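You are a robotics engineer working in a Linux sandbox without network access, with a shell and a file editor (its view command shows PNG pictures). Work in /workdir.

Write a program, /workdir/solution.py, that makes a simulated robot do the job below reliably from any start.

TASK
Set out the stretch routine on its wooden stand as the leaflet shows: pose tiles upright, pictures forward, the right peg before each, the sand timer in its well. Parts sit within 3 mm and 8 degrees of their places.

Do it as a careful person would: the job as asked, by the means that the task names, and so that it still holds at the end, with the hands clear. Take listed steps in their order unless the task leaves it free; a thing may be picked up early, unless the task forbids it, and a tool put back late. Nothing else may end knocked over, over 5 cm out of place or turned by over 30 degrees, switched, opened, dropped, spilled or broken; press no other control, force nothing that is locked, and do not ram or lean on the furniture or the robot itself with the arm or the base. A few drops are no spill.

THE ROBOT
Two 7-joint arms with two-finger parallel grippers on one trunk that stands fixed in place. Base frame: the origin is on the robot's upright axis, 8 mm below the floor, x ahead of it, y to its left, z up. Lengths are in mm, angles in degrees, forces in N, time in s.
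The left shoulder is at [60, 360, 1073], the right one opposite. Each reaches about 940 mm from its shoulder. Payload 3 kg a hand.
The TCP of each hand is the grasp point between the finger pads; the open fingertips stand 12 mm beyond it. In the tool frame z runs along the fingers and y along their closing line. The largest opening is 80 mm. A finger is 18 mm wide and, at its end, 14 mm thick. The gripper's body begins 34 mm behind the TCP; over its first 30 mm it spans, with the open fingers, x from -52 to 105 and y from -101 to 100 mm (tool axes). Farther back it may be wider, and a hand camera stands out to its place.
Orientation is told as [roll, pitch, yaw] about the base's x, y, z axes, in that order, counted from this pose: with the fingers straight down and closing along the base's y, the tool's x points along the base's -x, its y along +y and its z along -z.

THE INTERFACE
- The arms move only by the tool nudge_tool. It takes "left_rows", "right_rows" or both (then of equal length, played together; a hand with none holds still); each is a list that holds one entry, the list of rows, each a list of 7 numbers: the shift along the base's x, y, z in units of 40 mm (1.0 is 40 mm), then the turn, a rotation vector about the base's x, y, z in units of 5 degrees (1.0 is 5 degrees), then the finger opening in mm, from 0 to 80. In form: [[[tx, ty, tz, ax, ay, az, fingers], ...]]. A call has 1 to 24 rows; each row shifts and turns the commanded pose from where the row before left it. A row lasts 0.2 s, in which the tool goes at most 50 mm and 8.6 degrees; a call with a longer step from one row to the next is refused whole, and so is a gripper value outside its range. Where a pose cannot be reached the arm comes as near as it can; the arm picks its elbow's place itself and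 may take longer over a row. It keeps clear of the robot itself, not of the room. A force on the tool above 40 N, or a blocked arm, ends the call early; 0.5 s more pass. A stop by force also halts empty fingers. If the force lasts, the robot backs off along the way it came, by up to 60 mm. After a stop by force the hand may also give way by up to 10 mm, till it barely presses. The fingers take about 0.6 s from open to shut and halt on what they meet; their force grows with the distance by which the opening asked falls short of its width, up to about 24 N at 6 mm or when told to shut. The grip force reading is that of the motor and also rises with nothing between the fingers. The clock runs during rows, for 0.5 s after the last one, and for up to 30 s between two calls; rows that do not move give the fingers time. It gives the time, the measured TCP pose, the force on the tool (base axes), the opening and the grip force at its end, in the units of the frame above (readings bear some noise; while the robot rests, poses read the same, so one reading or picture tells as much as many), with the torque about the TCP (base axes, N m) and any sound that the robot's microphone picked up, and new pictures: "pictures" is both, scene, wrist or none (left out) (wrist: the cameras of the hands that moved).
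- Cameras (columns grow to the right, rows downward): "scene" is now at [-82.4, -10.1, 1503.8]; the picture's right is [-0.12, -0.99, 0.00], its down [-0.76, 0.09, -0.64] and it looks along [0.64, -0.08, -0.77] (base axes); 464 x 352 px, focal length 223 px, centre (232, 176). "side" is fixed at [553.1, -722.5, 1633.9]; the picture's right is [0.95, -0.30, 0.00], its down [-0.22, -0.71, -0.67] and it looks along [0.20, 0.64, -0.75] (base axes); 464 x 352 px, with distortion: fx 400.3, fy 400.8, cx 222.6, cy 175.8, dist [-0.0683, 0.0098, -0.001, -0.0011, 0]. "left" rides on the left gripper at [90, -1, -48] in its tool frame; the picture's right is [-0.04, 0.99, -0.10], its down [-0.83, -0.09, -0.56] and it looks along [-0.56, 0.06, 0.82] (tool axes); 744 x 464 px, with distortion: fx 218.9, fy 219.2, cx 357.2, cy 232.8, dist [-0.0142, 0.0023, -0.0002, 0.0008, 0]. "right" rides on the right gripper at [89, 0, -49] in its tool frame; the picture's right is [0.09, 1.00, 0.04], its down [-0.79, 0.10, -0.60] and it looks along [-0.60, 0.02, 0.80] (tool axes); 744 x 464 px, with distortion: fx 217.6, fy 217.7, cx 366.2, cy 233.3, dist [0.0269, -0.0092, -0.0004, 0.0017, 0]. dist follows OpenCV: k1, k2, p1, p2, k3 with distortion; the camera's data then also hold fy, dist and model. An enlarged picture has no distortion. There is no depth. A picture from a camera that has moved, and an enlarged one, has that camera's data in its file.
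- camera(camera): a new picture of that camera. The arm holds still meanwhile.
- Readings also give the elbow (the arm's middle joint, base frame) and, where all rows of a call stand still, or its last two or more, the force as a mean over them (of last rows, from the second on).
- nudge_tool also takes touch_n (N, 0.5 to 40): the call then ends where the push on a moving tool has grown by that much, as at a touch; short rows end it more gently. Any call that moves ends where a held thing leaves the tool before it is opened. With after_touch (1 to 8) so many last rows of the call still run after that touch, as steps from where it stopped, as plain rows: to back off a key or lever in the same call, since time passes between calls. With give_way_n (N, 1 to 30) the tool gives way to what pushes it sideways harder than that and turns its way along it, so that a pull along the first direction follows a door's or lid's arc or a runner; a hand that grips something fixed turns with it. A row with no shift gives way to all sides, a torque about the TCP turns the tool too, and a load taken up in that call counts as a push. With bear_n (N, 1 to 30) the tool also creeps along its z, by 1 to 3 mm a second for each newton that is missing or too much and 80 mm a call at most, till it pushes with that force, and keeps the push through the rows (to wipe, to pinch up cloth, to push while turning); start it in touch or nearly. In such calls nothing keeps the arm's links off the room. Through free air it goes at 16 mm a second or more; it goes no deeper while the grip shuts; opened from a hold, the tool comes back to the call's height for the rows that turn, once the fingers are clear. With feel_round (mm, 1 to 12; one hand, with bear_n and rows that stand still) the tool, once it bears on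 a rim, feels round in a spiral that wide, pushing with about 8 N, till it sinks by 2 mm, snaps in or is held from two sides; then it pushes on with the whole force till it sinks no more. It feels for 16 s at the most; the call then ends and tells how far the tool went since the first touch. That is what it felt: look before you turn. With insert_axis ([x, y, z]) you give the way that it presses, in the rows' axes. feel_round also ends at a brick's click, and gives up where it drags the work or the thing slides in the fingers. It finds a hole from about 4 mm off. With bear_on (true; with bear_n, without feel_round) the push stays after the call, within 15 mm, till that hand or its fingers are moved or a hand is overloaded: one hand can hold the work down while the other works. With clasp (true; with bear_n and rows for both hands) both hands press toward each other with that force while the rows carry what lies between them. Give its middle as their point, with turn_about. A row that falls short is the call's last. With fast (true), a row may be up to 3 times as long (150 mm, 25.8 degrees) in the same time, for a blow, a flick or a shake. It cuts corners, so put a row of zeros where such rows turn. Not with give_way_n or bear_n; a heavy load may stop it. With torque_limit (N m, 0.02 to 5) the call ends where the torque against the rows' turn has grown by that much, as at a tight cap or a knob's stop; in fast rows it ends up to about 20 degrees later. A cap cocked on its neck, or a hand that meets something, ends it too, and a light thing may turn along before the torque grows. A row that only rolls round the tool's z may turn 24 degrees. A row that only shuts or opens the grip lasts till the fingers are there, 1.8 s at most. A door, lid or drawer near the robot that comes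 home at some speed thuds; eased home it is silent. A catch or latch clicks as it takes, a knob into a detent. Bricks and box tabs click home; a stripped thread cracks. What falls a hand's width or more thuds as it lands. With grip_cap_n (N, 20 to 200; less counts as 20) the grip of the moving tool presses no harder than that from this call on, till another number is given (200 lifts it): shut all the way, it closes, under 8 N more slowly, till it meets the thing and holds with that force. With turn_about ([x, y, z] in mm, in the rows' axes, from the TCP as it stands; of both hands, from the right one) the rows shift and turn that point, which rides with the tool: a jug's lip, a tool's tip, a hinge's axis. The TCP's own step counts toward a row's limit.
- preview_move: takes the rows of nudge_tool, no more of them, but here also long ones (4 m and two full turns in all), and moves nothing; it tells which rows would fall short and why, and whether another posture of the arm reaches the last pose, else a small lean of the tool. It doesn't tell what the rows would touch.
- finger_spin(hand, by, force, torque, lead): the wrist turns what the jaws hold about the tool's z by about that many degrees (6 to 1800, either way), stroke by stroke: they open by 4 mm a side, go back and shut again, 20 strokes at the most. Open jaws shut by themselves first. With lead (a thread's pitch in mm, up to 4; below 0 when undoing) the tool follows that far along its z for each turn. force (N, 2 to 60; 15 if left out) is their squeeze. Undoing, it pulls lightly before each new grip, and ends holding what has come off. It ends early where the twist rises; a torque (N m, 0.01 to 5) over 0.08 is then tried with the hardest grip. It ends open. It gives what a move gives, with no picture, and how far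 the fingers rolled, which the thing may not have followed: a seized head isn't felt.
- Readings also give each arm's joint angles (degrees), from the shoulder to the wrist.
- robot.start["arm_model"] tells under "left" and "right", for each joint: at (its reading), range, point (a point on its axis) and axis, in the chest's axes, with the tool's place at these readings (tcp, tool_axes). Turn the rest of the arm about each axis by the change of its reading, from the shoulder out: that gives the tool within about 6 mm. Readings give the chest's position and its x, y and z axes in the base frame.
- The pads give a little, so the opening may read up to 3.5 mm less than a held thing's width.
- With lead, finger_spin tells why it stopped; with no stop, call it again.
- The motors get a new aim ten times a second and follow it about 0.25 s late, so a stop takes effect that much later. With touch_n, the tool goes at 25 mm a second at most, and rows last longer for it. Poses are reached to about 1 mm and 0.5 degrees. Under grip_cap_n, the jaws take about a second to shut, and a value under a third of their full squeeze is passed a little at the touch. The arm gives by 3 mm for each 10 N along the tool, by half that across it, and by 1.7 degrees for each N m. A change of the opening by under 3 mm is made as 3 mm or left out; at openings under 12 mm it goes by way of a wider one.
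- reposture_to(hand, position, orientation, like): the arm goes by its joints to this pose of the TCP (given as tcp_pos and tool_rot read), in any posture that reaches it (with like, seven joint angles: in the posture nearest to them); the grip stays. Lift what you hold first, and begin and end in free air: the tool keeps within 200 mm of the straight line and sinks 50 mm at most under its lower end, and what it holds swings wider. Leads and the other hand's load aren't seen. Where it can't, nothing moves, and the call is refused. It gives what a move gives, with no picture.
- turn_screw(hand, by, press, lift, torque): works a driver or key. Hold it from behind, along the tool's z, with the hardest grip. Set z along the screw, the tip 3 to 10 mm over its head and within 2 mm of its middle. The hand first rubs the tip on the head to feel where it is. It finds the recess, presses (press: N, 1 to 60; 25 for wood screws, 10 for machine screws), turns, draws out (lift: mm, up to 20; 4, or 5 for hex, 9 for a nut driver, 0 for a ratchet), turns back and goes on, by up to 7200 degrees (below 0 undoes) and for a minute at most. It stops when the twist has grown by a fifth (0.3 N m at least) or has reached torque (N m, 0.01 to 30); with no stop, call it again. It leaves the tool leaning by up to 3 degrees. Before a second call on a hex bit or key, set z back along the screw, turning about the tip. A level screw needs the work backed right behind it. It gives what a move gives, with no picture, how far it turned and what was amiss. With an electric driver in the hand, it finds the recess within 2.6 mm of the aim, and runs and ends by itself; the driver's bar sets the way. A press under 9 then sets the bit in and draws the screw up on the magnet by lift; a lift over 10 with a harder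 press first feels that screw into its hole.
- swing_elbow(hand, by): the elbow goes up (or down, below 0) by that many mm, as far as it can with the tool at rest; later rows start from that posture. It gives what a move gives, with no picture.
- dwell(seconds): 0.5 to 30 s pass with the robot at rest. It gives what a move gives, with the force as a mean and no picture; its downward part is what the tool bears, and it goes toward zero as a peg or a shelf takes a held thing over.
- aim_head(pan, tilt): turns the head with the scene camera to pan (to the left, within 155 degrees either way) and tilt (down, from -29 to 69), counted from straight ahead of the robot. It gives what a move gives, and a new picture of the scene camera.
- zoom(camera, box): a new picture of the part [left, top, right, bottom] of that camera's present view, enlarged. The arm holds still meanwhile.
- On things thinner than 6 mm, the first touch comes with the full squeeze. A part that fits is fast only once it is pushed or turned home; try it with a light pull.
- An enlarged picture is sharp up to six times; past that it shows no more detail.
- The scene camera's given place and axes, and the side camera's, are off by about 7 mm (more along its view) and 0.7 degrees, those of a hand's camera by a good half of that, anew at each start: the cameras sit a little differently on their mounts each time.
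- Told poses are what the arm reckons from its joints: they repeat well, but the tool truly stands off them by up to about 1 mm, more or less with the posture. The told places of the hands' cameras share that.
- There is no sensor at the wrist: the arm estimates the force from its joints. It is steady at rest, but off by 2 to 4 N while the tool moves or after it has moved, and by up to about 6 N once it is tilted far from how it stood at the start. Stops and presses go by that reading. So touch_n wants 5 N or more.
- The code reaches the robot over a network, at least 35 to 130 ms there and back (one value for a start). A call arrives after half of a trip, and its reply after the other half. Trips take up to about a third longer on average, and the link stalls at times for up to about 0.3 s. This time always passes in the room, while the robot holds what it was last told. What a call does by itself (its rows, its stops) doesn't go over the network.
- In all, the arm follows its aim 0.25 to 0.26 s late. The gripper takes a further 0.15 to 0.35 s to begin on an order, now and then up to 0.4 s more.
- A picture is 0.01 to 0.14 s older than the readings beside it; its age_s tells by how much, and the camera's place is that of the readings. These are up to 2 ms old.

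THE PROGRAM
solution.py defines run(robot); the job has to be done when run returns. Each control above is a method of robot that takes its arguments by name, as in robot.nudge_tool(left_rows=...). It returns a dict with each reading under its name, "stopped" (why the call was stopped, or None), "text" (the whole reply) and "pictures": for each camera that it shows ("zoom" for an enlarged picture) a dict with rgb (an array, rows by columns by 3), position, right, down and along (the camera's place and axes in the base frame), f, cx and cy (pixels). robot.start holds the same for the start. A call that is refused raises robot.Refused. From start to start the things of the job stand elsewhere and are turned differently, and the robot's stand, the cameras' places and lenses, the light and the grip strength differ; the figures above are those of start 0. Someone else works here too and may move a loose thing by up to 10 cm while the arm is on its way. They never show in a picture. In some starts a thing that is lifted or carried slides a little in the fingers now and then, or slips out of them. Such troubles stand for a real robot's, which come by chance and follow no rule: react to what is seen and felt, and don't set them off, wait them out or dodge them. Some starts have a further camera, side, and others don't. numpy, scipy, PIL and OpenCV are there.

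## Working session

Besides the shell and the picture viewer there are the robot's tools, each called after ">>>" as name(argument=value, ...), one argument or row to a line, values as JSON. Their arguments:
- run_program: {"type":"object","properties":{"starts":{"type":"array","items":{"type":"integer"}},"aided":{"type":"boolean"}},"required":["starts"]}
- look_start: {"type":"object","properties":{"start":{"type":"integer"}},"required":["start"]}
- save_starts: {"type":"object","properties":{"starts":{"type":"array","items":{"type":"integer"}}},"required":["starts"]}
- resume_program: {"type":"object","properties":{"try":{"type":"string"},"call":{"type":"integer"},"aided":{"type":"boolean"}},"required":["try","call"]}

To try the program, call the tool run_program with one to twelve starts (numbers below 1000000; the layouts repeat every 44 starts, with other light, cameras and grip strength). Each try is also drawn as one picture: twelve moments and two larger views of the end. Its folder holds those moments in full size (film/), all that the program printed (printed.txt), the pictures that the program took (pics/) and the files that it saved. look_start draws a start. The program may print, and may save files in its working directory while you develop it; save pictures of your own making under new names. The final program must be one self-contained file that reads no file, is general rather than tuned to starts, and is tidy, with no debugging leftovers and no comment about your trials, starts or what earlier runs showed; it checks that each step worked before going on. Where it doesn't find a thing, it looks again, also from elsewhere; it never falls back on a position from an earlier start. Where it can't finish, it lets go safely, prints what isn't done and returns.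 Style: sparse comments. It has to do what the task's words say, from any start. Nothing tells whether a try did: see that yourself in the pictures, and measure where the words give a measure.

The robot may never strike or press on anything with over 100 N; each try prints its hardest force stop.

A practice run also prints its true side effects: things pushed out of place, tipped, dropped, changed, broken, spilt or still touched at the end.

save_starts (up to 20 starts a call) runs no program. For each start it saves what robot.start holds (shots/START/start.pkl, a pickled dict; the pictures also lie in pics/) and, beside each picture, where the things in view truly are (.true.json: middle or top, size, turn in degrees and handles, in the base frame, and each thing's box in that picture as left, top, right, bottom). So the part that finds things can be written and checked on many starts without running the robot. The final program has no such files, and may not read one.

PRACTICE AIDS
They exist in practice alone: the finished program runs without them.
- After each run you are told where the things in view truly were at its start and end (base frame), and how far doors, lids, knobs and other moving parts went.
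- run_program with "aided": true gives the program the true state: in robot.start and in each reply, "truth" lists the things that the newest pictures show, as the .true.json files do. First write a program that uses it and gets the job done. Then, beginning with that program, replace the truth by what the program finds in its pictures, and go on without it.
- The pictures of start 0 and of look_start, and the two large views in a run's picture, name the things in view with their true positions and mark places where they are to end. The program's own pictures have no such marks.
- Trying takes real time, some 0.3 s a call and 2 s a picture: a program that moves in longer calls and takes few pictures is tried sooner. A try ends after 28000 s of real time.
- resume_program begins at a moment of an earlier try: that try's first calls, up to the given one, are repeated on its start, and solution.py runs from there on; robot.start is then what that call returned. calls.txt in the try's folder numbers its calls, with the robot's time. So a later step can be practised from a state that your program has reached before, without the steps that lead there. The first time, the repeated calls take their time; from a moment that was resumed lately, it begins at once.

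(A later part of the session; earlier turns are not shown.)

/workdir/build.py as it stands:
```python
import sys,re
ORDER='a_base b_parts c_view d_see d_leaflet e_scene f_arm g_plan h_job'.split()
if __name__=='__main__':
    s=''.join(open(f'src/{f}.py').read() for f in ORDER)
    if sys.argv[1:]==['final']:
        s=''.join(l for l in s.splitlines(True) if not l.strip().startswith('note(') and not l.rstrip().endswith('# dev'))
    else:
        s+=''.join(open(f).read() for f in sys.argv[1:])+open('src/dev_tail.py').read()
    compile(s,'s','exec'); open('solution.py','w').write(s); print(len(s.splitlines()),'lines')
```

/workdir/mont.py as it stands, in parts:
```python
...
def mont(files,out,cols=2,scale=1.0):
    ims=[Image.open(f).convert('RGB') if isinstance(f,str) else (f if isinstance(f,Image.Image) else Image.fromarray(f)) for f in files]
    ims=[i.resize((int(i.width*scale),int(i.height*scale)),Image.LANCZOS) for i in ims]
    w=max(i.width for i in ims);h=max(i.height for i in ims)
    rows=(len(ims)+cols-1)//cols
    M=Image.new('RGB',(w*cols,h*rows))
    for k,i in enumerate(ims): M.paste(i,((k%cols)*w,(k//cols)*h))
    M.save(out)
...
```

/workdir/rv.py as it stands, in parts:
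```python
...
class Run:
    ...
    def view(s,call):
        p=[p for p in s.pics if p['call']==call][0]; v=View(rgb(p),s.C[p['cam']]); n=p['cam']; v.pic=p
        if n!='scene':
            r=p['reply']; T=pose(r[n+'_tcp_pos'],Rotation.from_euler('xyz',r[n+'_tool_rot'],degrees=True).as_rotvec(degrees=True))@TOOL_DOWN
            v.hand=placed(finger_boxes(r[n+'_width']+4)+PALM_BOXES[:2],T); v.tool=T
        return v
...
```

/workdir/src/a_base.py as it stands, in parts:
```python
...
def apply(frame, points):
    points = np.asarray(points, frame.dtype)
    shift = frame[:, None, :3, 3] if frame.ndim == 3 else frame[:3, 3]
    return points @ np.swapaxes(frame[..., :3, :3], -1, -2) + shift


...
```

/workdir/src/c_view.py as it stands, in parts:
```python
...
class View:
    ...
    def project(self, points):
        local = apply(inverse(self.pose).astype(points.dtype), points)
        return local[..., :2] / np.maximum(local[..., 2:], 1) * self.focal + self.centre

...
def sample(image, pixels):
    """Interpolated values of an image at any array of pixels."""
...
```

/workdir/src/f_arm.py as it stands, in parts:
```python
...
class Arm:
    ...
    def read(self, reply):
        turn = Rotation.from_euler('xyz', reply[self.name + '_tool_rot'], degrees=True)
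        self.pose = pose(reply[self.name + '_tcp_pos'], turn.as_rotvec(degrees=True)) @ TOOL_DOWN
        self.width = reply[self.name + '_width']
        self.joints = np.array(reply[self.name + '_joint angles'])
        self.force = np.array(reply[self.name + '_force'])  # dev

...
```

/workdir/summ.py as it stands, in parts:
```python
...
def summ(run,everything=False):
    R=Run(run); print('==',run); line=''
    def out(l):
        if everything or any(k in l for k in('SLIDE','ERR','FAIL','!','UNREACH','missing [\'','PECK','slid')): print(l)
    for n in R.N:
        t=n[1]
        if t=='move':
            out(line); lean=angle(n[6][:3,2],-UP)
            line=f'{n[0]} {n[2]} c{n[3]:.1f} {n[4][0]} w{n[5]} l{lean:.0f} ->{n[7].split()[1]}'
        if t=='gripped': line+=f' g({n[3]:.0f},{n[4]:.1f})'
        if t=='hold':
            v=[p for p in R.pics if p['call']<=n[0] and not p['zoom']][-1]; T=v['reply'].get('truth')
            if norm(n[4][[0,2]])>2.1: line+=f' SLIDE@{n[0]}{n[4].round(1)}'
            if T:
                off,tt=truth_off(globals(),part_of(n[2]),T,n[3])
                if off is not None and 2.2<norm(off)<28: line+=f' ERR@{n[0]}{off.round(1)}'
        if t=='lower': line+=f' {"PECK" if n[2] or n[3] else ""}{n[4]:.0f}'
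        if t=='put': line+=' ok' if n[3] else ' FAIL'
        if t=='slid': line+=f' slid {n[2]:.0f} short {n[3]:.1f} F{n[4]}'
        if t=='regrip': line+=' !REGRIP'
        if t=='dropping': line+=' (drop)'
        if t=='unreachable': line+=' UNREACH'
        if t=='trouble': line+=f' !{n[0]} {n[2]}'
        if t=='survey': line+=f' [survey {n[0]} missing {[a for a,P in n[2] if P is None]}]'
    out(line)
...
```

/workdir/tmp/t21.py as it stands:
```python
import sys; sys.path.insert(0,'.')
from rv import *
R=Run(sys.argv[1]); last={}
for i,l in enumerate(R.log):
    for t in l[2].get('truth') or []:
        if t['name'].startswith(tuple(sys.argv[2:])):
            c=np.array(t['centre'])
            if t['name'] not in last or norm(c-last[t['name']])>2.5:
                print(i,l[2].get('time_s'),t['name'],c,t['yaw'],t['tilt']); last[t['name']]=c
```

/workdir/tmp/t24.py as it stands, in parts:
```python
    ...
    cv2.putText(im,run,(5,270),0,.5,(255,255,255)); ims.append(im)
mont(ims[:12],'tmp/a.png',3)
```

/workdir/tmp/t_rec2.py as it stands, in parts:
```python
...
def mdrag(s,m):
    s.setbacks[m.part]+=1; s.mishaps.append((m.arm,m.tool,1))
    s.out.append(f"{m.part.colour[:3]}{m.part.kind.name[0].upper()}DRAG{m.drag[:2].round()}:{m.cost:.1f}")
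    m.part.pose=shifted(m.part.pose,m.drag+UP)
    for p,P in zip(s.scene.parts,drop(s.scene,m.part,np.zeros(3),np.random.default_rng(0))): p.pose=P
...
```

```bash
cd /workdir && export OMP_NUM_THREADS=1 && sed -i 's/m.part.pose=shifted(m.part.pose,m.drag+UP)/m.part.pose=shifted(m.part.pose,m.drag+UP*(1+np.ptp(apply(m.part.pose,m.part.kind.corners)[:,2])-2*m.part.kind.half[0]))/' tmp/t_rec2.py && python - <<'E'
s=open('summ.py').read()
s=s.replace("""        if t=='regrip':""","""        if t=='drag': out(line); line=f'{n[0]} !DRAG {n[2]} c{n[3]:.1f} {n[4][0]} by {n[6][:2].round()}'
        if t in('pressed','dragged'): line+=f' {t} {n[2]:.1f} F{n[3].round()}'
        if t=='stand' and n[3]<7: line+=f' !stand{n[2]},{n[3]}'
        if t=='regrip':""").replace("line+=' !REGRIP'","line+=' !STUCK' if n[2:] and n[2] else ' !REGRIP'")
open('summ.py','w').write(s)
E
python build.py
```

```text
1807 lines
```

>>> run_program(
  starts=[1,3,5,6,10,11,12,14],
  aided=true,
)

```text
start 1: the program ran to its end; ended at 1027 s after 589 calls; force stops 0; side effects: none; picture: runs/015_start1/film.png
truly, at the start (base frame, mm): cobra pose tile middle [552.0, -267.0, 840.0], turned -96.0 degrees; left twist pose tile middle [786.0, 216.0, 840.0], turned 83.0 degrees; right twist pose tile middle [601.0, 234.0, 840.0], turned 86.0 degrees; half plank pose tile middle [663.0, 228.0, 840.0], turned -96.0 degrees; child pose tile middle [676.0, -279.0, 840.0], turned 84.0 degrees; down dog pose tile middle [614.0, -273.0, 840.0], turned 84.0 degrees; tall kneeling pose tile middle [724.0, 222.0, 840.0], turned -96.0 degrees; side bend pose tile middle [737.0, -285.0, 840.0], turned 84.0 degrees; breath peg middle [537.0, 117.0, 802.0], turned -81.0 degrees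; breath peg middle [567.0, 6.0, 822.0], turned -132.0 degrees; breath peg middle [559.0, -78.0, 822.0], turned 0.0 degrees; breath peg middle [561.0, 160.0, 818.0], turned -83.0 degrees; breath peg middle [550.0, -162.0, 822.0], turned 57.0 degrees; breath peg middle [554.0, -120.0, 822.0], turned -110.0 degrees; breath peg middle [571.0, 47.0, 822.0], turned -164.0 degrees; breath peg middle [563.0, -36.0, 822.0], turned 105.0 degrees
truly, at the end (base frame, mm): cobra pose tile middle [785.0, 110.0, 873.0], turned -96.0 degrees; left twist pose tile middle [778.0, 35.0, 873.0], turned -96.0 degrees; right twist pose tile middle [770.0, -39.0, 873.0], turned -96.0 degrees; half plank pose tile middle [763.0, -111.0, 873.0], turned -95.0 degrees; child pose tile middle [721.0, 115.0, 845.0], turned -95.0 degrees; down dog pose tile middle [714.0, 42.0, 845.0], turned -95.0 degrees; tall kneeling pose tile middle [706.0, -31.0, 845.0], turned -96.0 degrees; side bend pose tile middle [700.0, -106.0, 845.0], turned -96.0 degrees; breath peg middle [667.0, -102.0, 828.0], turned -121.0 degrees; breath peg middle [739.0, -35.0, 856.0], turned -131.0 degrees; breath peg middle [746.0, 38.0, 856.0], turned 0.0 degrees; breath peg middle [731.0, -108.0, 856.0], turned -83.0 degrees; breath peg middle [689.0, 118.0, 828.0], turned 73.0 degrees; breath peg middle [682.0, 45.0, 828.0], turned -95.0 degrees; breath peg middle [675.0, -29.0, 828.0], turned -164.0 degrees; breath peg middle [753.0, 112.0, 856.0], turned 103.0 degrees
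the red peg does not seem to be where it was
the white sand timer does not seem to be where it was
real 1124 in calls 954 cpu 87

start 3: the program ran to its end; ended at 1152 s after 646 calls; force stops 0; side effects: none; picture: runs/015_start3/film.png
truly, at the start (base frame, mm): cobra pose tile middle [824.0, -301.0, 841.0], turned 90.0 degrees; left twist pose tile middle [638.0, -301.0, 841.0], turned -90.0 degrees; right twist pose tile middle [640.0, 203.0, 841.0], turned -90.0 degrees; half plank pose tile middle [764.0, 203.0, 841.0], turned -90.0 degrees; child pose tile middle [826.0, 203.0, 841.0], turned -90.0 degrees; down dog pose tile middle [762.0, -301.0, 841.0], turned -90.0 degrees; tall kneeling pose tile middle [702.0, 203.0, 841.0], turned 90.0 degrees; side bend pose tile middle [700.0, -301.0, 841.0], turned 90.0 degrees; breath peg middle [627.0, 56.0, 823.0], turned -169.0 degrees; breath peg middle [627.0, -70.0, 823.0], turned 107.0 degrees; breath peg middle [626.0, -154.0, 823.0], turned 140.0 degrees; breath peg middle [618.0, 134.0, 819.0], turned -149.0 degrees; breath peg middle [626.0, -112.0, 823.0], turned 128.0 degrees; breath peg middle [626.0, -196.0, 823.0], turned -94.0 degrees; breath peg middle [627.0, 14.0, 823.0], turned -90.0 degrees; breath peg middle [627.0, -28.0, 823.0], turned -65.0 degrees
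truly, at the end (base frame, mm): cobra pose tile middle [834.0, 95.0, 874.0], turned -90.0 degrees; left twist pose tile middle [834.0, 22.0, 874.0], turned -90.0 degrees; right twist pose tile middle [834.0, -53.0, 874.0], turned -90.0 degrees; half plank pose tile middle [833.0, -126.0, 874.0], turned -90.0 degrees; child pose tile middle [770.0, 96.0, 846.0], turned -91.0 degrees; down dog pose tile middle [770.0, 22.0, 846.0], turned -91.0 degrees; tall kneeling pose tile middle [769.0, -52.0, 846.0], turned -90.0 degrees; side bend pose tile middle [770.0, -126.0, 846.0], turned -90.0 degrees; breath peg middle [738.0, 22.0, 829.0], turned -173.0 degrees; breath peg middle [802.0, 22.0, 857.0], turned 106.0 degrees; breath peg middle [802.0, -53.0, 857.0], turned 141.0 degrees; breath peg middle [738.0, 96.0, 829.0], turned -112.0 degrees; breath peg middle [801.0, -126.0, 857.0], turned 139.0 degrees; breath peg middle [737.0, -126.0, 829.0], turned -101.0 degrees; breath peg middle [737.0, -52.0, 829.0], turned -88.0 degrees; breath peg middle [802.0, 96.0, 857.0], turned -66.0 degrees
the yellow tile has slipped out of the fingers
the purple tile has slipped out of the fingers
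the purple tile does not seem to be where it was
the white sand timer has slipped out of the fingers
real 1194 in calls 1005 cpu 121

start 5: the program ran to its end; ended at 916 s after 549 calls; force stops 0; side effects: none; picture: runs/015_start5/film.png
truly, at the start (base frame, mm): cobra pose tile middle [784.0, -340.0, 840.0], turned -90.0 degrees; left twist pose tile middle [723.0, 165.0, 840.0], turned -90.0 degrees; right twist pose tile middle [847.0, 164.0, 840.0], turned 90.0 degrees; half plank pose tile middle [722.0, -339.0, 840.0], turned -90.0 degrees; child pose tile middle [846.0, -340.0, 840.0], turned -90.0 degrees; down dog pose tile middle [660.0, -339.0, 840.0], turned 91.0 degrees; tall kneeling pose tile middle [785.0, 164.0, 840.0], turned -90.0 degrees; side bend pose tile middle [661.0, 165.0, 840.0], turned 90.0 degrees; breath peg middle [649.0, 18.0, 822.0], turned 178.0 degrees; breath peg middle [649.0, -66.0, 822.0], turned -90.0 degrees; breath peg middle [648.0, -108.0, 822.0], turned 13.0 degrees; breath peg middle [682.0, 84.0, 818.0], turned 169.0 degrees; breath peg middle [648.0, -150.0, 822.0], turned -90.0 degrees; breath peg middle [684.0, -223.0, 808.0], turned 83.0 degrees; breath peg middle [649.0, -24.0, 822.0], turned -90.0 degrees; breath peg middle [648.0, -192.0, 822.0], turned -111.0 degrees
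truly, at the end (base frame, mm): cobra pose tile middle [856.0, 57.0, 873.0], turned -90.0 degrees; left twist pose tile middle [856.0, -17.0, 873.0], turned -91.0 degrees; right twist pose tile middle [856.0, -90.0, 873.0], turned -90.0 degrees; half plank pose tile middle [855.0, -164.0, 873.0], turned -90.0 degrees; child pose tile middle [792.0, 57.0, 845.0], turned -91.0 degrees; down dog pose tile middle [792.0, -16.0, 845.0], turned -90.0 degrees; tall kneeling pose tile middle [792.0, -91.0, 845.0], turned -91.0 degrees; side bend pose tile middle [791.0, -164.0, 845.0], turned -90.0 degrees; breath peg middle [760.0, -17.0, 828.0], turned 177.0 degrees; breath peg middle [759.0, -90.0, 828.0], turned -91.0 degrees; breath peg middle [824.0, -16.0, 856.0], turned 13.0 degrees; breath peg middle [823.0, -164.0, 856.0], turned 163.0 degrees; breath peg middle [760.0, 57.0, 828.0], turned -91.0 degrees; breath peg middle [760.0, -164.0, 828.0], turned 59.0 degrees; breath peg middle [824.0, -90.0, 856.0], turned -89.0 degrees; breath peg middle [824.0, 57.0, 856.0], turned -111.0 degrees
real 1019 in calls 851 cpu 76

start 6: the program ran to its end; ended at 1374 s after 761 calls; force stops 0; side effects: none; picture: runs/015_start6/film.png
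truly, at the start (base frame, mm): cobra pose tile middle [687.0, 299.0, 850.0], turned 92.0 degrees; left twist pose tile middle [763.0, -203.0, 850.0], turned 92.0 degrees; right twist pose tile middle [825.0, -201.0, 850.0], turned -88.0 degrees; half plank pose tile middle [749.0, 301.0, 850.0], turned 92.0 degrees; child pose tile middle [887.0, -200.0, 850.0], turned -88.0 degrees; down dog pose tile middle [811.0, 302.0, 850.0], turned 92.0 degrees; tall kneeling pose tile middle [873.0, 304.0, 850.0], turned -88.0 degrees; side bend pose tile middle [701.0, -205.0, 850.0], turned 92.0 degrees; breath peg middle [679.0, 152.0, 832.0], turned -88.0 degrees; breath peg middle [705.0, 68.0, 828.0], turned 178.0 degrees; breath peg middle [685.0, -58.0, 832.0], turned -88.0 degrees; breath peg middle [716.0, 179.0, 817.0], turned 93.0 degrees; breath peg middle [684.0, -16.0, 832.0], turned -88.0 degrees; breath peg middle [686.0, -100.0, 832.0], turned -88.0 degrees; breath peg middle [680.0, 110.0, 832.0], turned -88.0 degrees; breath peg middle [700.0, 26.0, 832.0], turned -124.0 degrees
truly, at the end (base frame, mm): cobra pose tile middle [885.0, 197.0, 883.0], turned -89.0 degrees; left twist pose tile middle [887.0, 124.0, 883.0], turned -89.0 degrees; right twist pose tile middle [889.0, 50.0, 883.0], turned -89.0 degrees; half plank pose tile middle [891.0, -24.0, 883.0], turned -88.0 degrees; child pose tile middle [820.0, 195.0, 855.0], turned -88.0 degrees; down dog pose tile middle [822.0, 122.0, 855.0], turned -88.0 degrees; tall kneeling pose tile middle [825.0, 48.0, 855.0], turned -89.0 degrees; side bend pose tile middle [827.0, -27.0, 855.0], turned -88.0 degrees; breath peg middle [791.0, 120.0, 838.0], turned -102.0 degrees; breath peg middle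 [793.0, 47.0, 838.0], turned -179.0 degrees; breath peg middle [854.0, 123.0, 866.0], turned -91.0 degrees; breath peg middle [788.0, 194.0, 838.0], turned -30.0 degrees; breath peg middle [859.0, -25.0, 866.0], turned -87.0 degrees; breath peg middle [853.0, 197.0, 866.0], turned -85.0 degrees; breath peg middle [857.0, 49.0, 866.0], turned -101.0 degrees; breath peg middle [795.0, -27.0, 838.0], turned -107.0 degrees
the green tile has slipped out of the fingers
the white sand timer does not seem to be where it was
the blue tile has slipped out of the fingers
the red peg does not seem to be where it was
the black peg has slipped out of the fingers
real 1446 in calls 1193 cpu 179

start 10: the program ran to its end; ended at 835 s after 507 calls; force stops 0; side effects: none; picture: runs/015_start10/film.png
truly, at the start (base frame, mm): cobra pose tile middle [728.0, 221.0, 844.0], turned 86.0 degrees; left twist pose tile middle [666.0, 226.0, 844.0], turned -94.0 degrees; right twist pose tile middle [632.0, -277.0, 844.0], turned -94.0 degrees; half plank pose tile middle [570.0, -273.0, 844.0], turned 86.0 degrees; child pose tile middle [694.0, -282.0, 844.0], turned 86.0 degrees; down dog pose tile middle [756.0, -286.0, 844.0], turned 86.0 degrees; tall kneeling pose tile middle [790.0, 217.0, 844.0], turned 86.0 degrees; side bend pose tile middle [604.0, 230.0, 844.0], turned 86.0 degrees; breath peg middle [577.0, 0.0, 826.0], turned 26.0 degrees; breath peg middle [582.0, 84.0, 826.0], turned 101.0 degrees; breath peg middle [568.0, -126.0, 826.0], turned 98.0 degrees; breath peg middle [585.0, 126.0, 826.0], turned 46.0 degrees; breath peg middle [565.0, -168.0, 826.0], turned 135.0 degrees; breath peg middle [571.0, -84.0, 826.0], turned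 -162.0 degrees; breath peg middle [580.0, 42.0, 826.0], turned -157.0 degrees; breath peg middle [574.0, -42.0, 826.0], turned 92.0 degrees
truly, at the end (base frame, mm): cobra pose tile middle [791.0, 110.0, 877.0], turned -94.0 degrees; left twist pose tile middle [787.0, 36.0, 877.0], turned -94.0 degrees; right twist pose tile middle [781.0, -38.0, 877.0], turned -94.0 degrees; half plank pose tile middle [776.0, -112.0, 877.0], turned -94.0 degrees; child pose tile middle [728.0, 114.0, 849.0], turned -94.0 degrees; down dog pose tile middle [723.0, 40.0, 849.0], turned -93.0 degrees; tall kneeling pose tile middle [718.0, -34.0, 849.0], turned -93.0 degrees; side bend pose tile middle [713.0, -107.0, 849.0], turned -94.0 degrees; breath peg middle [690.0, 42.0, 832.0], turned 25.0 degrees; breath peg middle [754.0, 38.0, 860.0], turned 100.0 degrees; breath peg middle [750.0, -36.0, 860.0], turned 97.0 degrees; breath peg middle [695.0, 116.0, 832.0], turned 48.0 degrees; breath peg middle [744.0, -110.0, 860.0], turned 135.0 degrees; breath peg middle [681.0, -106.0, 832.0], turned -146.0 degrees; breath peg middle [686.0, -31.0, 832.0], turned -155.0 degrees; breath peg middle [759.0, 112.0, 860.0], turned 90.0 degrees
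the grey tile does not seem to be where it was
real 837 in calls 766 cpu 42

start 11: the program ran to its end; ended at 774 s after 474 calls; force stops 0; side effects: none; picture: runs/015_start11/film.png
truly, at the start (base frame, mm): cobra pose tile middle [662.0, -121.0, 843.0], turned -84.0 degrees; left twist pose tile middle [847.0, -101.0, 843.0], turned -84.0 degrees; right twist pose tile middle [669.0, 386.0, 843.0], turned -84.0 degrees; half plank pose tile middle [792.0, 400.0, 843.0], turned -84.0 degrees; child pose tile middle [723.0, -115.0, 843.0], turned 96.0 degrees; down dog pose tile middle [607.0, 380.0, 843.0], turned -84.0 degrees; tall kneeling pose tile middle [785.0, -108.0, 843.0], turned -84.0 degrees; side bend pose tile middle [730.0, 393.0, 843.0], turned 96.0 degrees; breath peg middle [616.0, 190.0, 825.0], turned -62.0 degrees; breath peg middle [611.0, 232.0, 825.0], turned 128.0 degrees; breath peg middle [634.0, 23.0, 825.0], turned 71.0 degrees; breath peg middle [631.0, 266.0, 821.0], turned 105.0 degrees; breath peg middle [620.0, 149.0, 825.0], turned 104.0 degrees; breath peg middle [629.0, 65.0, 825.0], turned -73.0 degrees; breath peg middle [638.0, -18.0, 825.0], turned 107.0 degrees; breath peg middle [625.0, 107.0, 825.0], turned 64.0 degrees
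truly, at the end (base frame, mm): cobra pose tile middle [813.0, 294.0, 876.0], turned -84.0 degrees; left twist pose tile middle [820.0, 221.0, 876.0], turned -83.0 degrees; right twist pose tile middle [828.0, 147.0, 876.0], turned -83.0 degrees; half plank pose tile middle [836.0, 74.0, 876.0], turned -84.0 degrees; child pose tile middle [749.0, 287.0, 848.0], turned -83.0 degrees; down dog pose tile middle [757.0, 214.0, 848.0], turned -84.0 degrees; tall kneeling pose tile middle [765.0, 140.0, 848.0], turned -83.0 degrees; side bend pose tile middle [773.0, 66.0, 848.0], turned -84.0 degrees; breath peg middle [725.0, 210.0, 831.0], turned -47.0 degrees; breath peg middle [733.0, 137.0, 831.0], turned 128.0 degrees; breath peg middle [796.0, 144.0, 859.0], turned 71.0 degrees; breath peg middle [717.0, 284.0, 831.0], turned -80.0 degrees; breath peg middle [804.0, 70.0, 859.0], turned 105.0 degrees; breath peg middle [741.0, 63.0, 831.0], turned -59.0 degrees; breath peg middle [789.0, 218.0, 859.0], turned 108.0 degrees; breath peg middle [780.0, 291.0, 859.0], turned 63.0 degrees
real 840 in calls 706 cpu 56

start 12: the program ran to its end; ended at 1335 s after 800 calls; force stops 0; side effects: none; picture: runs/015_start12/film.png
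truly, at the start (base frame, mm): cobra pose tile middle [845.0, -278.0, 851.0], turned 92.0 degrees; left twist pose tile middle [721.0, -282.0, 851.0], turned -88.0 degrees; right twist pose tile middle [830.0, 226.0, 851.0], turned 92.0 degrees; half plank pose tile middle [907.0, -276.0, 851.0], turned 92.0 degrees; child pose tile middle [706.0, 222.0, 851.0], turned 92.0 degrees; down dog pose tile middle [892.0, 228.0, 851.0], turned 92.0 degrees; tall kneeling pose tile middle [783.0, -280.0, 851.0], turned 92.0 degrees; side bend pose tile middle [768.0, 224.0, 851.0], turned -88.0 degrees; breath peg middle [697.0, 117.0, 833.0], turned -133.0 degrees; breath peg middle [701.0, -9.0, 833.0], turned 98.0 degrees; breath peg middle [704.0, -135.0, 833.0], turned 67.0 degrees; breath peg middle [700.0, 33.0, 833.0], turned -12.0 degrees; breath peg middle [703.0, -93.0, 833.0], turned 90.0 degrees; breath peg middle [706.0, -177.0, 833.0], turned 41.0 degrees; breath peg middle [698.0, 75.0, 833.0], turned -13.0 degrees; breath peg middle [702.0, -51.0, 833.0], turned -163.0 degrees
truly, at the end (base frame, mm): cobra pose tile middle [904.0, 121.0, 884.0], turned -88.0 degrees; left twist pose tile middle [906.0, 47.0, 884.0], turned -88.0 degrees; right twist pose tile middle [908.0, -27.0, 884.0], turned -88.0 degrees; half plank pose tile middle [910.0, -101.0, 884.0], turned -88.0 degrees; child pose tile middle [840.0, 118.0, 856.0], turned -88.0 degrees; down dog pose tile middle [842.0, 45.0, 856.0], turned -88.0 degrees; tall kneeling pose tile middle [844.0, -29.0, 856.0], turned -89.0 degrees; side bend pose tile middle [846.0, -102.0, 856.0], turned -89.0 degrees; breath peg middle [810.0, 45.0, 839.0], turned -134.0 degrees; breath peg middle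 [876.0, -28.0, 867.0], turned 111.0 degrees; breath peg middle [813.0, -30.0, 839.0], turned 66.0 degrees; breath peg middle [878.0, -102.0, 867.0], turned -10.0 degrees; breath peg middle [808.0, 118.0, 839.0], turned 89.0 degrees; breath peg middle [814.0, -104.0, 839.0], turned 84.0 degrees; breath peg middle [874.0, 46.0, 867.0], turned -12.0 degrees; breath peg middle [872.0, 120.0, 867.0], turned -162.0 degrees
the purple tile has slipped out of the fingers
the purple tile met something above its seat
real 1409 in calls 1292 cpu 74

start 14: the program ran to its end; ended at 1246 s after 723 calls; force stops 0; side effects: none; picture: runs/015_start14/film.png
truly, at the start (base frame, mm): cobra pose tile middle [660.0, 292.0, 843.0], turned -94.0 degrees; left twist pose tile middle [629.0, -211.0, 843.0], turned 86.0 degrees; right twist pose tile middle [691.0, -215.0, 843.0], turned 87.0 degrees; half plank pose tile middle [753.0, -219.0, 843.0], turned -93.0 degrees; child pose tile middle [598.0, 296.0, 843.0], turned -93.0 degrees; down dog pose tile middle [567.0, -207.0, 843.0], turned -94.0 degrees; tall kneeling pose tile middle [784.0, 284.0, 843.0], turned -94.0 degrees; side bend pose tile middle [722.0, 288.0, 843.0], turned 85.0 degrees; breath peg middle [575.0, 108.0, 825.0], turned 139.0 degrees; breath peg middle [572.0, 66.0, 825.0], turned -92.0 degrees; breath peg middle [564.0, -60.0, 825.0], turned -94.0 degrees; breath peg middle [566.0, 216.0, 821.0], turned -44.0 degrees; breath peg middle [567.0, -18.0, 825.0], turned 178.0 degrees; breath peg middle [558.0, -124.0, 824.0], turned 119.0 degrees; breath peg middle [577.0, 150.0, 825.0], turned 89.0 degrees; breath peg middle [594.0, 24.0, 821.0], turned 90.0 degrees
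truly, at the end (base frame, mm): cobra pose tile middle [786.0, 177.0, 876.0], turned -93.0 degrees; left twist pose tile middle [781.0, 103.0, 876.0], turned -93.0 degrees; right twist pose tile middle [777.0, 29.0, 876.0], turned -94.0 degrees; half plank pose tile middle [773.0, -45.0, 876.0], turned -94.0 degrees; child pose tile middle [722.0, 181.0, 848.0], turned -93.0 degrees; down dog pose tile middle [718.0, 107.0, 848.0], turned -93.0 degrees; tall kneeling pose tile middle [713.0, 34.0, 848.0], turned -93.0 degrees; side bend pose tile middle [709.0, -40.0, 848.0], turned -94.0 degrees; breath peg middle [754.0, 179.0, 859.0], turned 128.0 degrees; breath peg middle [681.0, 35.0, 831.0], turned -90.0 degrees; breath peg middle [750.0, 105.0, 859.0], turned -95.0 degrees; breath peg middle [690.0, 183.0, 831.0], turned -26.0 degrees; breath peg middle [740.0, -43.0, 859.0], turned 176.0 degrees; breath peg middle [676.0, -39.0, 831.0], turned 0.0 degrees; breath peg middle [745.0, 31.0, 859.0], turned 90.0 degrees; breath peg middle [686.0, 109.0, 831.0], turned 82.0 degrees
the red peg does not seem to be where it was
the red peg does not seem to be where it was
real 1409 in calls 1180 cpu 134
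```

```bash
cd /workdir && export OMP_NUM_THREADS=1 && cp -r src tmp/src_bak3 && python summ.py 015_start{1,3,5,6,10,11,12,14} | cut -c1-260; ls runs/015_start3 runs/015_start3/film
```

```text
== 015_start1
72 orange tile c5.6 l w8 l0 ->rack g(-0,8.1) SLIDE@86[-3.  0.  1.] SLIDE@89[ 4.  0. -1.] -0 ok
93 orange tile c2.2 r w52 l20 ->stand g(1,51.5) SLIDE@111[-2.  0.  1.] 1 ok
143 green tile c2.1 r w52 l30 ->stand g(0,51.5) SLIDE@154[-2.  0.  1.] SLIDE@157[-2.  0.  1.] -1 -2 ok
187 blue tile c2.2 r w52 l20 ->stand g(-0,51.5) SLIDE@198[-2.  0.  1.] SLIDE@203[-2.  0.  1.] -0 ok
210 purple tile c2.1 l w52 l21 ->stand g(0,51.5) SLIDE@221[-2.  0.  1.] SLIDE@227[-3.  0.  1.] -2 -2 ok
232 grey tile c2.2 r w52 l20 ->stand g(0,51.5) SLIDE@243[-2.  0.  1.] -1 ok
456 red peg c1.1 l w14 l30 ->stand !461 the red peg does not seem to be where it was [survey 480 missing []]
480 red peg c4.4 r w14 l25 ->strip !483 the white sand timer does not seem to be where it was [survey 504 missing []]
== 015_start3
78 pink tile c1.0 l w52 l30 ->stand g(1,52.1) SLIDE@88[-2.  0.  1.] SLIDE@91[-2.  0.  1.] SLIDE@95[-2.  0.  1.] 0 ok
118 yellow tile c2.1 r w52 l20 ->stand g(0,51.7) SLIDE@130[-3.  0.  2.] FAIL !131 the yellow tile has slipped out of the fingers [survey 149 missing []]
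149 yellow tile c2.0 r w52 l20 ->stand g(1,51.7) SLIDE@164[-2.  0.  1.] -0 ok
169 green tile c3.5 l w52 l10 ->rack g(-0,52.1) SLIDE@180[-3.  0.  2.] SLIDE@183[-2.  0.  1.] SLIDE@186[-2.  0.  1.] -0 ok
190 green tile c2.1 r w52 l39 ->stand g(-1,52.1) SLIDE@201[-3.  0.  2.] SLIDE@204[-3.  0.  2.] SLIDE@207[-2.  0.  2.] 0 ok
211 teal tile c1.4 l w52 l30 ->stand g(0,52.1) SLIDE@225[-2.  0.  1.] -0 ok
233 blue tile c2.1 r w52 l20 ->stand g(0,51.7) SLIDE@250[-2.  0.  2.] 0 ok
254 purple tile c2.2 l w52 l20 ->stand g(-0,51.7) SLIDE@266[-3.  0.  1.] FAIL !268 the purple tile has slipped out of the fingers [survey 288 missing []]
288 purple tile c7.7 l w52 l15 ->rack g(-0,51.7) SLIDE@297[-3.  0. -3.] ERR@297[  2.5  -0.7 -17.3] SLIDE@302[-3.  0.  1.] ERR@302[17.1  0.3 -3.1] ERR@305[17.   0.6 -3.1] -2 -9 ok
311 purple tile c2.3 r w52 l20 ->stand !318 the purple tile does not seem to be where it was [survey 339 missing []]
360 grey tile c2.2 r w52 l20 ->stand g(-0,51.7) SLIDE@370[-2.  0.  1.] SLIDE@378[-2.  0.  1.] -0 ok
577 white sand timer c1.0 r w26 l30 ->stand g(-0,25.8) FAIL !589 the white sand timer has slipped out of the fingers [survey 607 missing []]
== 015_start5
114 yellow tile c6.0 l w52 l30 ->stand g(0,52.1) SLIDE@125[-4.  0.  2.] SLIDE@128[-3.  0.  2.] -0 ok
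160 yellow tile c2.1 r w52 l20 ->stand g(0,51.1) SLIDE@171[-2.  0.  1.] -0 ok
222 blue tile c2.2 r w52 l20 ->stand g(0,51.1) SLIDE@240[-2.  0.  1.] 12 0 ok
247 purple tile c2.1 l w52 l30 ->stand g(-0,51.1) SLIDE@258[-3.  0.  2.] SLIDE@261[-2.  0.  1.] SLIDE@264[-3.  0.  2.] -0 ok
== 015_start6
51 pink tile c1.5 l w52 l20 ->stand g(0,52.0) SLIDE@61[-2.  0.  1.] SLIDE@66[-2.  0.  1.] SLIDE@69[-2.  0.  1.] -0 ok
73 orange tile c4.4 r w52 l20 ->stand g(0,52.0) SLIDE@84[-2.  0.  1.] SLIDE@88[-2.  0.  1.] SLIDE@91[-2.  0.  1.] -0 ok
95 orange tile c2.1 l w52 l30 ->stand g(-0,51.3) SLIDE@109[-3.  0.  2.] -0 ok
138 yellow tile c2.1 l w52 l39 ->stand g(0,51.3) SLIDE@154[-2.  0.  2.] 1 ok
158 green tile c3.9 l w52 l20 ->stand g(-0,52.0) FAIL !172 the green tile has slipped out of the fingers [survey 191 missing []]
191 green tile c3.1 l w52 l3 ->stand !194 the white sand timer does not seem to be where it was [survey 213 missing []]
213 green tile c3.6 l w52 l3 ->stand g(-0,51.2) SLIDE@230[ 1.  0. -2.] -1 ok
256 teal tile c1.0 l w52 l30 ->stand g(1,52.0) SLIDE@271[-2.  0.  1.] SLIDE@274[-2.  0.  1.] -0 ok
278 blue tile c2.4 l w52 l9 ->stand g(-0,51.3) FAIL !289 the blue tile has slipped out of the fingers [survey 309 missing []]
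351 purple tile c2.3 l w52 l39 ->stand g(-1,51.3) SLIDE@360[-2.  0.  2.] SLIDE@363[-4.  0.  2.] SLIDE@366[-3.  0.  2.] 0 ok
370 grey tile c2.2 r w52 l20 ->stand g(-0,51.3) SLIDE@381[-4.  0.  2.] SLIDE@386[-4.  0.  2.] SLIDE@389[-3.  0.  1.] -0 ok
394 red peg c1.1 l w14 l29 ->stand !400 the red peg does not seem to be where it was [survey 418 missing []]
514 black peg c9.3 l w14 l15 ->rack g(-1,12.8) FAIL !530 the black peg has slipped out of the fingers [survey 551 missing []]
601 black peg c4.2 l w14 l25 ->stand g(0,12.8) ERR@614[ 2.1 -0.4 -0.6] -2 -2 ok
== 015_start10
71 orange tile c2.1 l w52 l20 ->stand g(-0,51.5) SLIDE@80[-2.  0.  1.] SLIDE@83[-2.  0.  1.] -1 ok
91 yellow tile c2.1 r w52 l20 ->stand g(-1,52.0) SLIDE@104[-2.  0.  1.] SLIDE@108[-3.  0.  1.] SLIDE@111[-2.  0.  1.] -0 ok
115 green tile c2.2 r w52 l20 ->stand g(1,51.5) SLIDE@126[-4.  0.  2.] SLIDE@131[-3.  0.  1.] SLIDE@134[-4.  0.  2.] -0 ok
138 teal tile c1.7 r w52 l20 ->stand g(-0,52.0) SLIDE@148[-2.  0.  1.] SLIDE@153[-4.  0.  1.] 1 ok
160 blue tile c2.2 r w52 l20 ->stand g(-1,51.7) SLIDE@171[-4.  0.  2.] SLIDE@176[-4.  0.  1.] SLIDE@179[-4.  0.  1.] 0 ok
204 purple tile c2.2 r w52 l20 ->stand g(0,51.5) SLIDE@216[-2.  0.  1.] SLIDE@220[-4.  0.  1.] SLIDE@223[-3.  0.  1.] 0 ok
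227 grey tile c2.2 l w52 l20 ->stand !232 the grey tile does not seem to be where it was [survey 252 missing []]
252 grey tile c2.2 l w52 l39 ->stand g(-0,51.7) SLIDE@266[-2.  0.  1.] SLIDE@269[-2.  0.  1.] -0 ok
== 015_start11
71 orange tile c3.7 r w52 l10 ->rack g(0,51.9) SLIDE@82[-2.  0.  1.] SLIDE@85[-2.  0.  1.] 0 ok
93 orange tile c2.1 l w52 l20 ->stand g(-0,51.3) SLIDE@105[-2.  0.  1.] SLIDE@108[-2.  0.  1.] 0 ok
115 yellow tile c2.1 l w52 l20 ->stand g(0,51.3) SLIDE@124[-2.  0.  2.] SLIDE@127[-2.  0.  1.] 0 ok
134 green tile c3.2 l w52 l30 ->stand g(0,51.3) SLIDE@145[-2.  0.  2.] SLIDE@148[-2.  0.  1.] SLIDE@152[-2.  0.  1.] -0 ok
156 teal tile c2.4 l w52 l10 ->stand g(-0,51.3) SLIDE@169[-2.  0.  1.] 1 ok
176 blue tile c2.1 l w52 l10 ->stand g(0,51.3) SLIDE@185[-3.  0.  2.] SLIDE@188[-4.  0.  2.] 0 ok
195 purple tile c2.1 r w52 l30 ->stand g(-0,51.3) SLIDE@205[-3.  0.  2.] SLIDE@208[-2.  0.  1.] SLIDE@211[-2.  0.  1.] -0 ok
215 grey tile c2.2 l w52 l20 ->stand g(-0,51.3) SLIDE@227[-2.  0. -1.] SLIDE@232[-2.  0.  1.] -0 ok
== 015_start12
138 orange tile c2.2 l w52 l48 ->stand g(0,51.1) SLIDE@154[-3.  0.  1.] 0 ok
217 green tile c3.4 r w52 l30 ->stand g(0,52.0) SLIDE@226[-2.  0.  2.] -1 ok
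282 blue tile c2.2 l w52 l20 ->stand g(0,51.1) SLIDE@293[-2.  0.  1.] 13 -0 ok
330 purple tile c2.1 r w52 l30 ->stand g(-0,52.0) SLIDE@339[-3.  0.  2.] FAIL !340 the purple tile has slipped out of the fingers [survey 359 missing []]
423 purple tile c14.5 r w52 l11 ->rack g(1,50.9) SLIDE@432[ 3.  0. -1.] ERR@432[-2.6 -0.  -1.6] SLIDE@435[ 3.  0. -1.] ERR@435[-0.3  4.2 -2.1] SLIDE@438[ 3.  0. -1.] ERR@438[-0.1  3.7 -2.1] -0 ok
442 purple tile c6.6 r w52 l15 ->stand g(1,51.1) ERR@451[-0.5  1.9 -1.4] ERR@454[ 1.5 -0.8 -2.1] FAIL ERR@461[ 2.2 -0.4 -1. ] ERR@464[ 2.2 -0.1 -1.3] -1 ok !468 the purple tile met something above its seat [survey 489 missing []]
489 purple tile c1.9 r w52 l39 ->stand g(-0,52.0) SLIDE@500[-2.  0.  1.] SLIDE@503[-2.  0.  2.] SLIDE@506[-3.  0.  2.] -0 ok
534 grey tile c2.1 r w52 l39 ->stand g(-0,52.0) SLIDE@546[-2.  0.  2.] SLIDE@549[-2.  0.  2.] SLIDE@552[-2.  0.  2.] -1 ok
== 015_start14
69 orange tile c3.5 l w52 l10 ->rack g(0,52.0) SLIDE@79[-2.  0.  1.] SLIDE@85[-2.  0.  1.] -0 ok
89 orange tile c2.2 l w52 l20 ->stand g(-0,52.0) SLIDE@100[-2.  0.  1.] SLIDE@105[-2.  0.  1.] -0 ok
113 yellow tile c2.2 r w52 l20 ->stand g(1,51.4) SLIDE@124[-3.  0.  2.] SLIDE@128[-4.  0.  2.] SLIDE@132[-3.  0.  2.] 0 ok
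136 green tile c2.1 r w52 l20 ->stand g(0,51.3) SLIDE@145[-2.  0.  1.] SLIDE@148[-3.  0.  1.] SLIDE@151[-2.  0.  1.] -0 ok
177 blue tile c2.1 l w52 l20 ->stand !183 the red peg does not seem to be where it was [survey 204 missing []]
204 blue tile c1.9 r w52 l10 ->stand g(1,51.3) SLIDE@213[-2.  0.  7.] !REGRIP
216 blue tile c2.0 l w52 l0 ->stand g(-0,51.4) SLIDE@227[-2.  0.  1.] SLIDE@233[-2.  0.  1.] 0 ok
259 grey tile c2.2 l w52 l20 ->stand g(1,51.3) SLIDE@268[ 2.  0. -1.] SLIDE@272[-3.  0.  1.] -1 ok
451 red peg c4.7 r w14 l25 ->strip g(-0,12.8) SLIDE@472[-14.   0.  12.] ERR@472[  4.4  -1.5 -17.9] ERR@475[  4.1  -1.2 -18.3] -2 -5 ok
480 red peg c1.1 l w14 l30 ->stand !486 the red peg does not seem to be where it was [survey 505 missing []]
525 red peg c3.6 r w14 l25 ->stand g(-0,12.8) SLIDE@542[-13.   0.  11.] ERR@542[  3.5  -0.5 -15.7] ERR@545[  3.7  -1.4 -16.1] -2 -2 ok [survey 569 missing []]
569 grey tile c2.1 l w52 l10 ->stand g(-0,51.3) SLIDE@578[-4.  0.  1.] ERR@578[ 2.5 -0.5  0.2] SLIDE@580[-4.  0.  1.] ERR@580[2.2 0.5 0.1] SLIDE@583[-4.  0.  1.] 16 PECK16 PECK15 PECK16 PECK15 PECK16 PECK16 PECK16 PECK15 PECK-0 ok
678 purple tile c2.3 r w52 l40 ->stand g(-0,51.1) SLIDE@695[-1.  0.  3.] ERR@695[ 0.3 -0.   3.8] SLIDE@698[-1.  0.  3.] ERR@698[0.4 0.1 3.9] 3 3 ok [survey 723 missing []]
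runs/015_start3:
calls.txt
film
film.png
log.pkl
notes.pkl
pics
printed.txt
solution.py

runs/015_start3/film:
00_0s.png
01_40s.png
02_72s.png
03_148s.png
04_209s.png
05_320s.png
06_446s.png
07_647s.png
08_744s.png
09_921s.png
10_1078s.png
11_1152s.png
```

View /workdir/runs/015_start3/film.png

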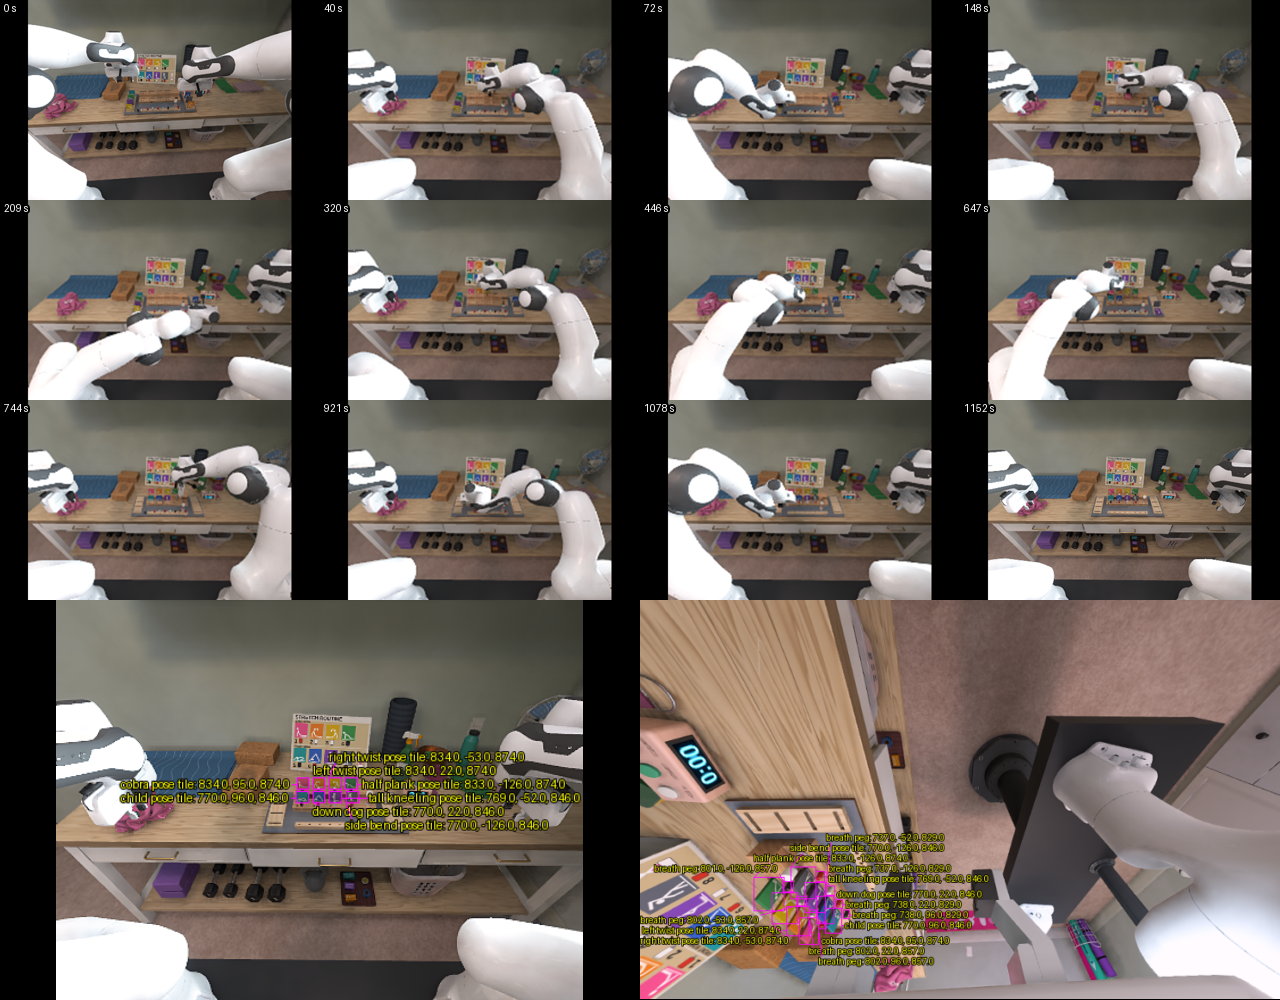

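```bash
cd /workdir && export OMP_NUM_THREADS=1 && sed -i "s/if norm(n\[4\]\[\[0,2\]\])>2.1:/if norm(n[4][[0,2]])>(4.5 if 'tile' in n[2] else 2.1):/" summ.py && cat > ends.py <<'E'
import sys
from rv import *
ims=[]
for run in sys.argv[1:]:
    R=Run(run); S=R.stand
    z=[p for p in R.pics if p['cam']=='scene' and p['zoom']][-2:]
    row=[]
    for p,ys in zip(z,[(200,-10),(-10,-220)]):
        v=R.view(p['call'])
        Y,X=np.meshgrid(np.linspace(*ys,315),np.linspace(290,-20,300))
        P=np.stack([X,Y,np.full(X.shape,24.)],-1)
        row.append(sample(v.rgb,v.project(apply(S,P))).astype(np.uint8))
    im=np.ascontiguousarray(np.hstack(row)); cv2.putText(im,run,(5,15),0,.5,(255,255,0),1); ims.append(im)
mont(ims,'tmp/a.png',3,1)
E
python ends.py 015_start{1,3,5,6,10,11,12,14}; cat notes.py; python summ.py 015_start14 all | tail -8 | cut -c1-250; python tmp/t21.py 015_start14 'side bend' 'tall kneeling' | tail -30
```

```text
import sys,pickle,numpy as np
from scipy.spatial.transform import Rotation as R
np.set_printoptions(precision=1,suppress=True,linewidth=200)
def f(a):
    if isinstance(a,np.ndarray) and a.shape==(4,4):
        return '<%s %s>'%(a[:3,3],R.from_matrix(a[:3,:3]).as_euler('xyz',degrees=True))
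    if isinstance(a,(float,np.floating)): return '%.2f'%a
    if isinstance(a,(list,tuple)): return '['+' '.join(f(x) for x in a)+']'
    if isinstance(a,dict): return '{'+' '.join(str(k)+':'+f(v) for k,v in a.items())+'}'
    return str(a)
if __name__=='__main__':
    run=sys.argv[1]; lo,hi=int(sys.argv[2]),int(sys.argv[3]); tags=sys.argv[4:]
    N=pickle.load(open(f'runs/{run}/notes.pkl','rb'))
    import re
    for n in N:
        if lo<=n[0]<=hi and (n[1] in tags if tags else n[1] not in('try','search','round','there','survey','calibrated')):
            print(re.sub(r'\s+',' ',' '.join(f(x) for x in n)).replace('[ ','['))
480 red peg c1.1 l w14 l30 ->stand !486 the red peg does not seem to be where it was [survey 505 missing []]
505 white sand timer c1.0 l w26 l30 ->stand g(0,25.8) -0 ok
525 red peg c3.6 r w14 l25 ->stand g(-0,12.8) SLIDE@542[-13.   0.  11.] ERR@542[  3.5  -0.5 -15.7] ERR@545[  3.7  -1.4 -16.1] -2 -2 ok [survey 569 missing []]
569 grey tile c2.1 l w52 l10 ->stand g(-0,51.3) ERR@578[ 2.5 -0.5  0.2] ERR@580[2.2 0.5 0.1] 16 PECK16 PECK15 PECK16 PECK15 PECK16 PECK16 PECK16 PECK15 PECK-0 ok
607 purple tile c2.3 r w52 l40 ->rack g(-0,51.1) 0 ok
629 red peg c10.7 r w14 l11 ->rack g(0,12.6) 1 ok
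652 red peg c3.5 l w14 l25 ->stand g(0,12.8) -1 ok
678 purple tile c2.3 r w52 l40 ->stand g(-0,51.1) ERR@695[ 0.3 -0.   3.8] ERR@698[0.4 0.1 3.9] 3 3 ok [survey 723 missing []]
549 931.3 side bend pose tile [711. -41. 848.] -94.0 4
577 989.1 side bend pose tile [710. -41. 869.] -94.0 4
579 991.6 side bend pose tile [707. -40. 917.] -94.0 4
581 993.6 side bend pose tile [707. -40. 887.] -94.0 4
582 995.6 side bend pose tile [707. -41. 869.] -94.0 4
585 998.6 side bend pose tile [706. -41. 863.] -94.0 4
586 1000.8 side bend pose tile [704. -40. 866.] -93.0 4
588 1004.7 side bend pose tile [707. -41. 866.] -94.0 5
589 1006.3 side bend pose tile [708. -41. 863.] -94.0 5
592 1015.1 side bend pose tile [706. -41. 866.] -93.0 5
594 1018.1 side bend pose tile [707. -42. 863.] -94.0 5
597 1026.9 side bend pose tile [706. -38. 867.] -94.0 5
598 1028.5 side bend pose tile [707. -39. 863.] -94.0 6
599 1030.8 side bend pose tile [702. -40. 866.] -94.0 6
601 1034.5 side bend pose tile [708. -40. 867.] -93.0 6
602 1036.3 side bend pose tile [709. -41. 863.] -93.0 6
603 1041.3 side bend pose tile [710. -40. 860.] -93.0 2
604 1043.1 side bend pose tile [710. -40. 848.] -94.0 2
617 1070.8 tall kneeling pose tile [713.  33. 869.] -94.0 0
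619 1076.5 tall kneeling pose tile [624. 175. 879.] -94.0 0
620 1078.1 tall kneeling pose tile [597. 295. 879.] -94.0 0
623 1081.2 tall kneeling pose tile [598. 296. 875.] -93.0 0
624 1083.2 tall kneeling pose tile [598. 296. 858.] -93.0 0
627 1087.0 tall kneeling pose tile [598. 296. 843.] -93.0 0
691 1190.0 tall kneeling pose tile [598. 296. 865.] -94.0 0
693 1195.7 tall kneeling pose tile [630.  38. 907.] -94.0 2
694 1197.3 tall kneeling pose tile [713.  33. 907.] -94.0 1
696 1199.0 tall kneeling pose tile [712.  34. 884.] -94.0 2
697 1201.1 tall kneeling pose tile [713.  34. 865.] -94.0 2
700 1205.2 tall kneeling pose tile [713.  34. 848.] -94.0 1
```

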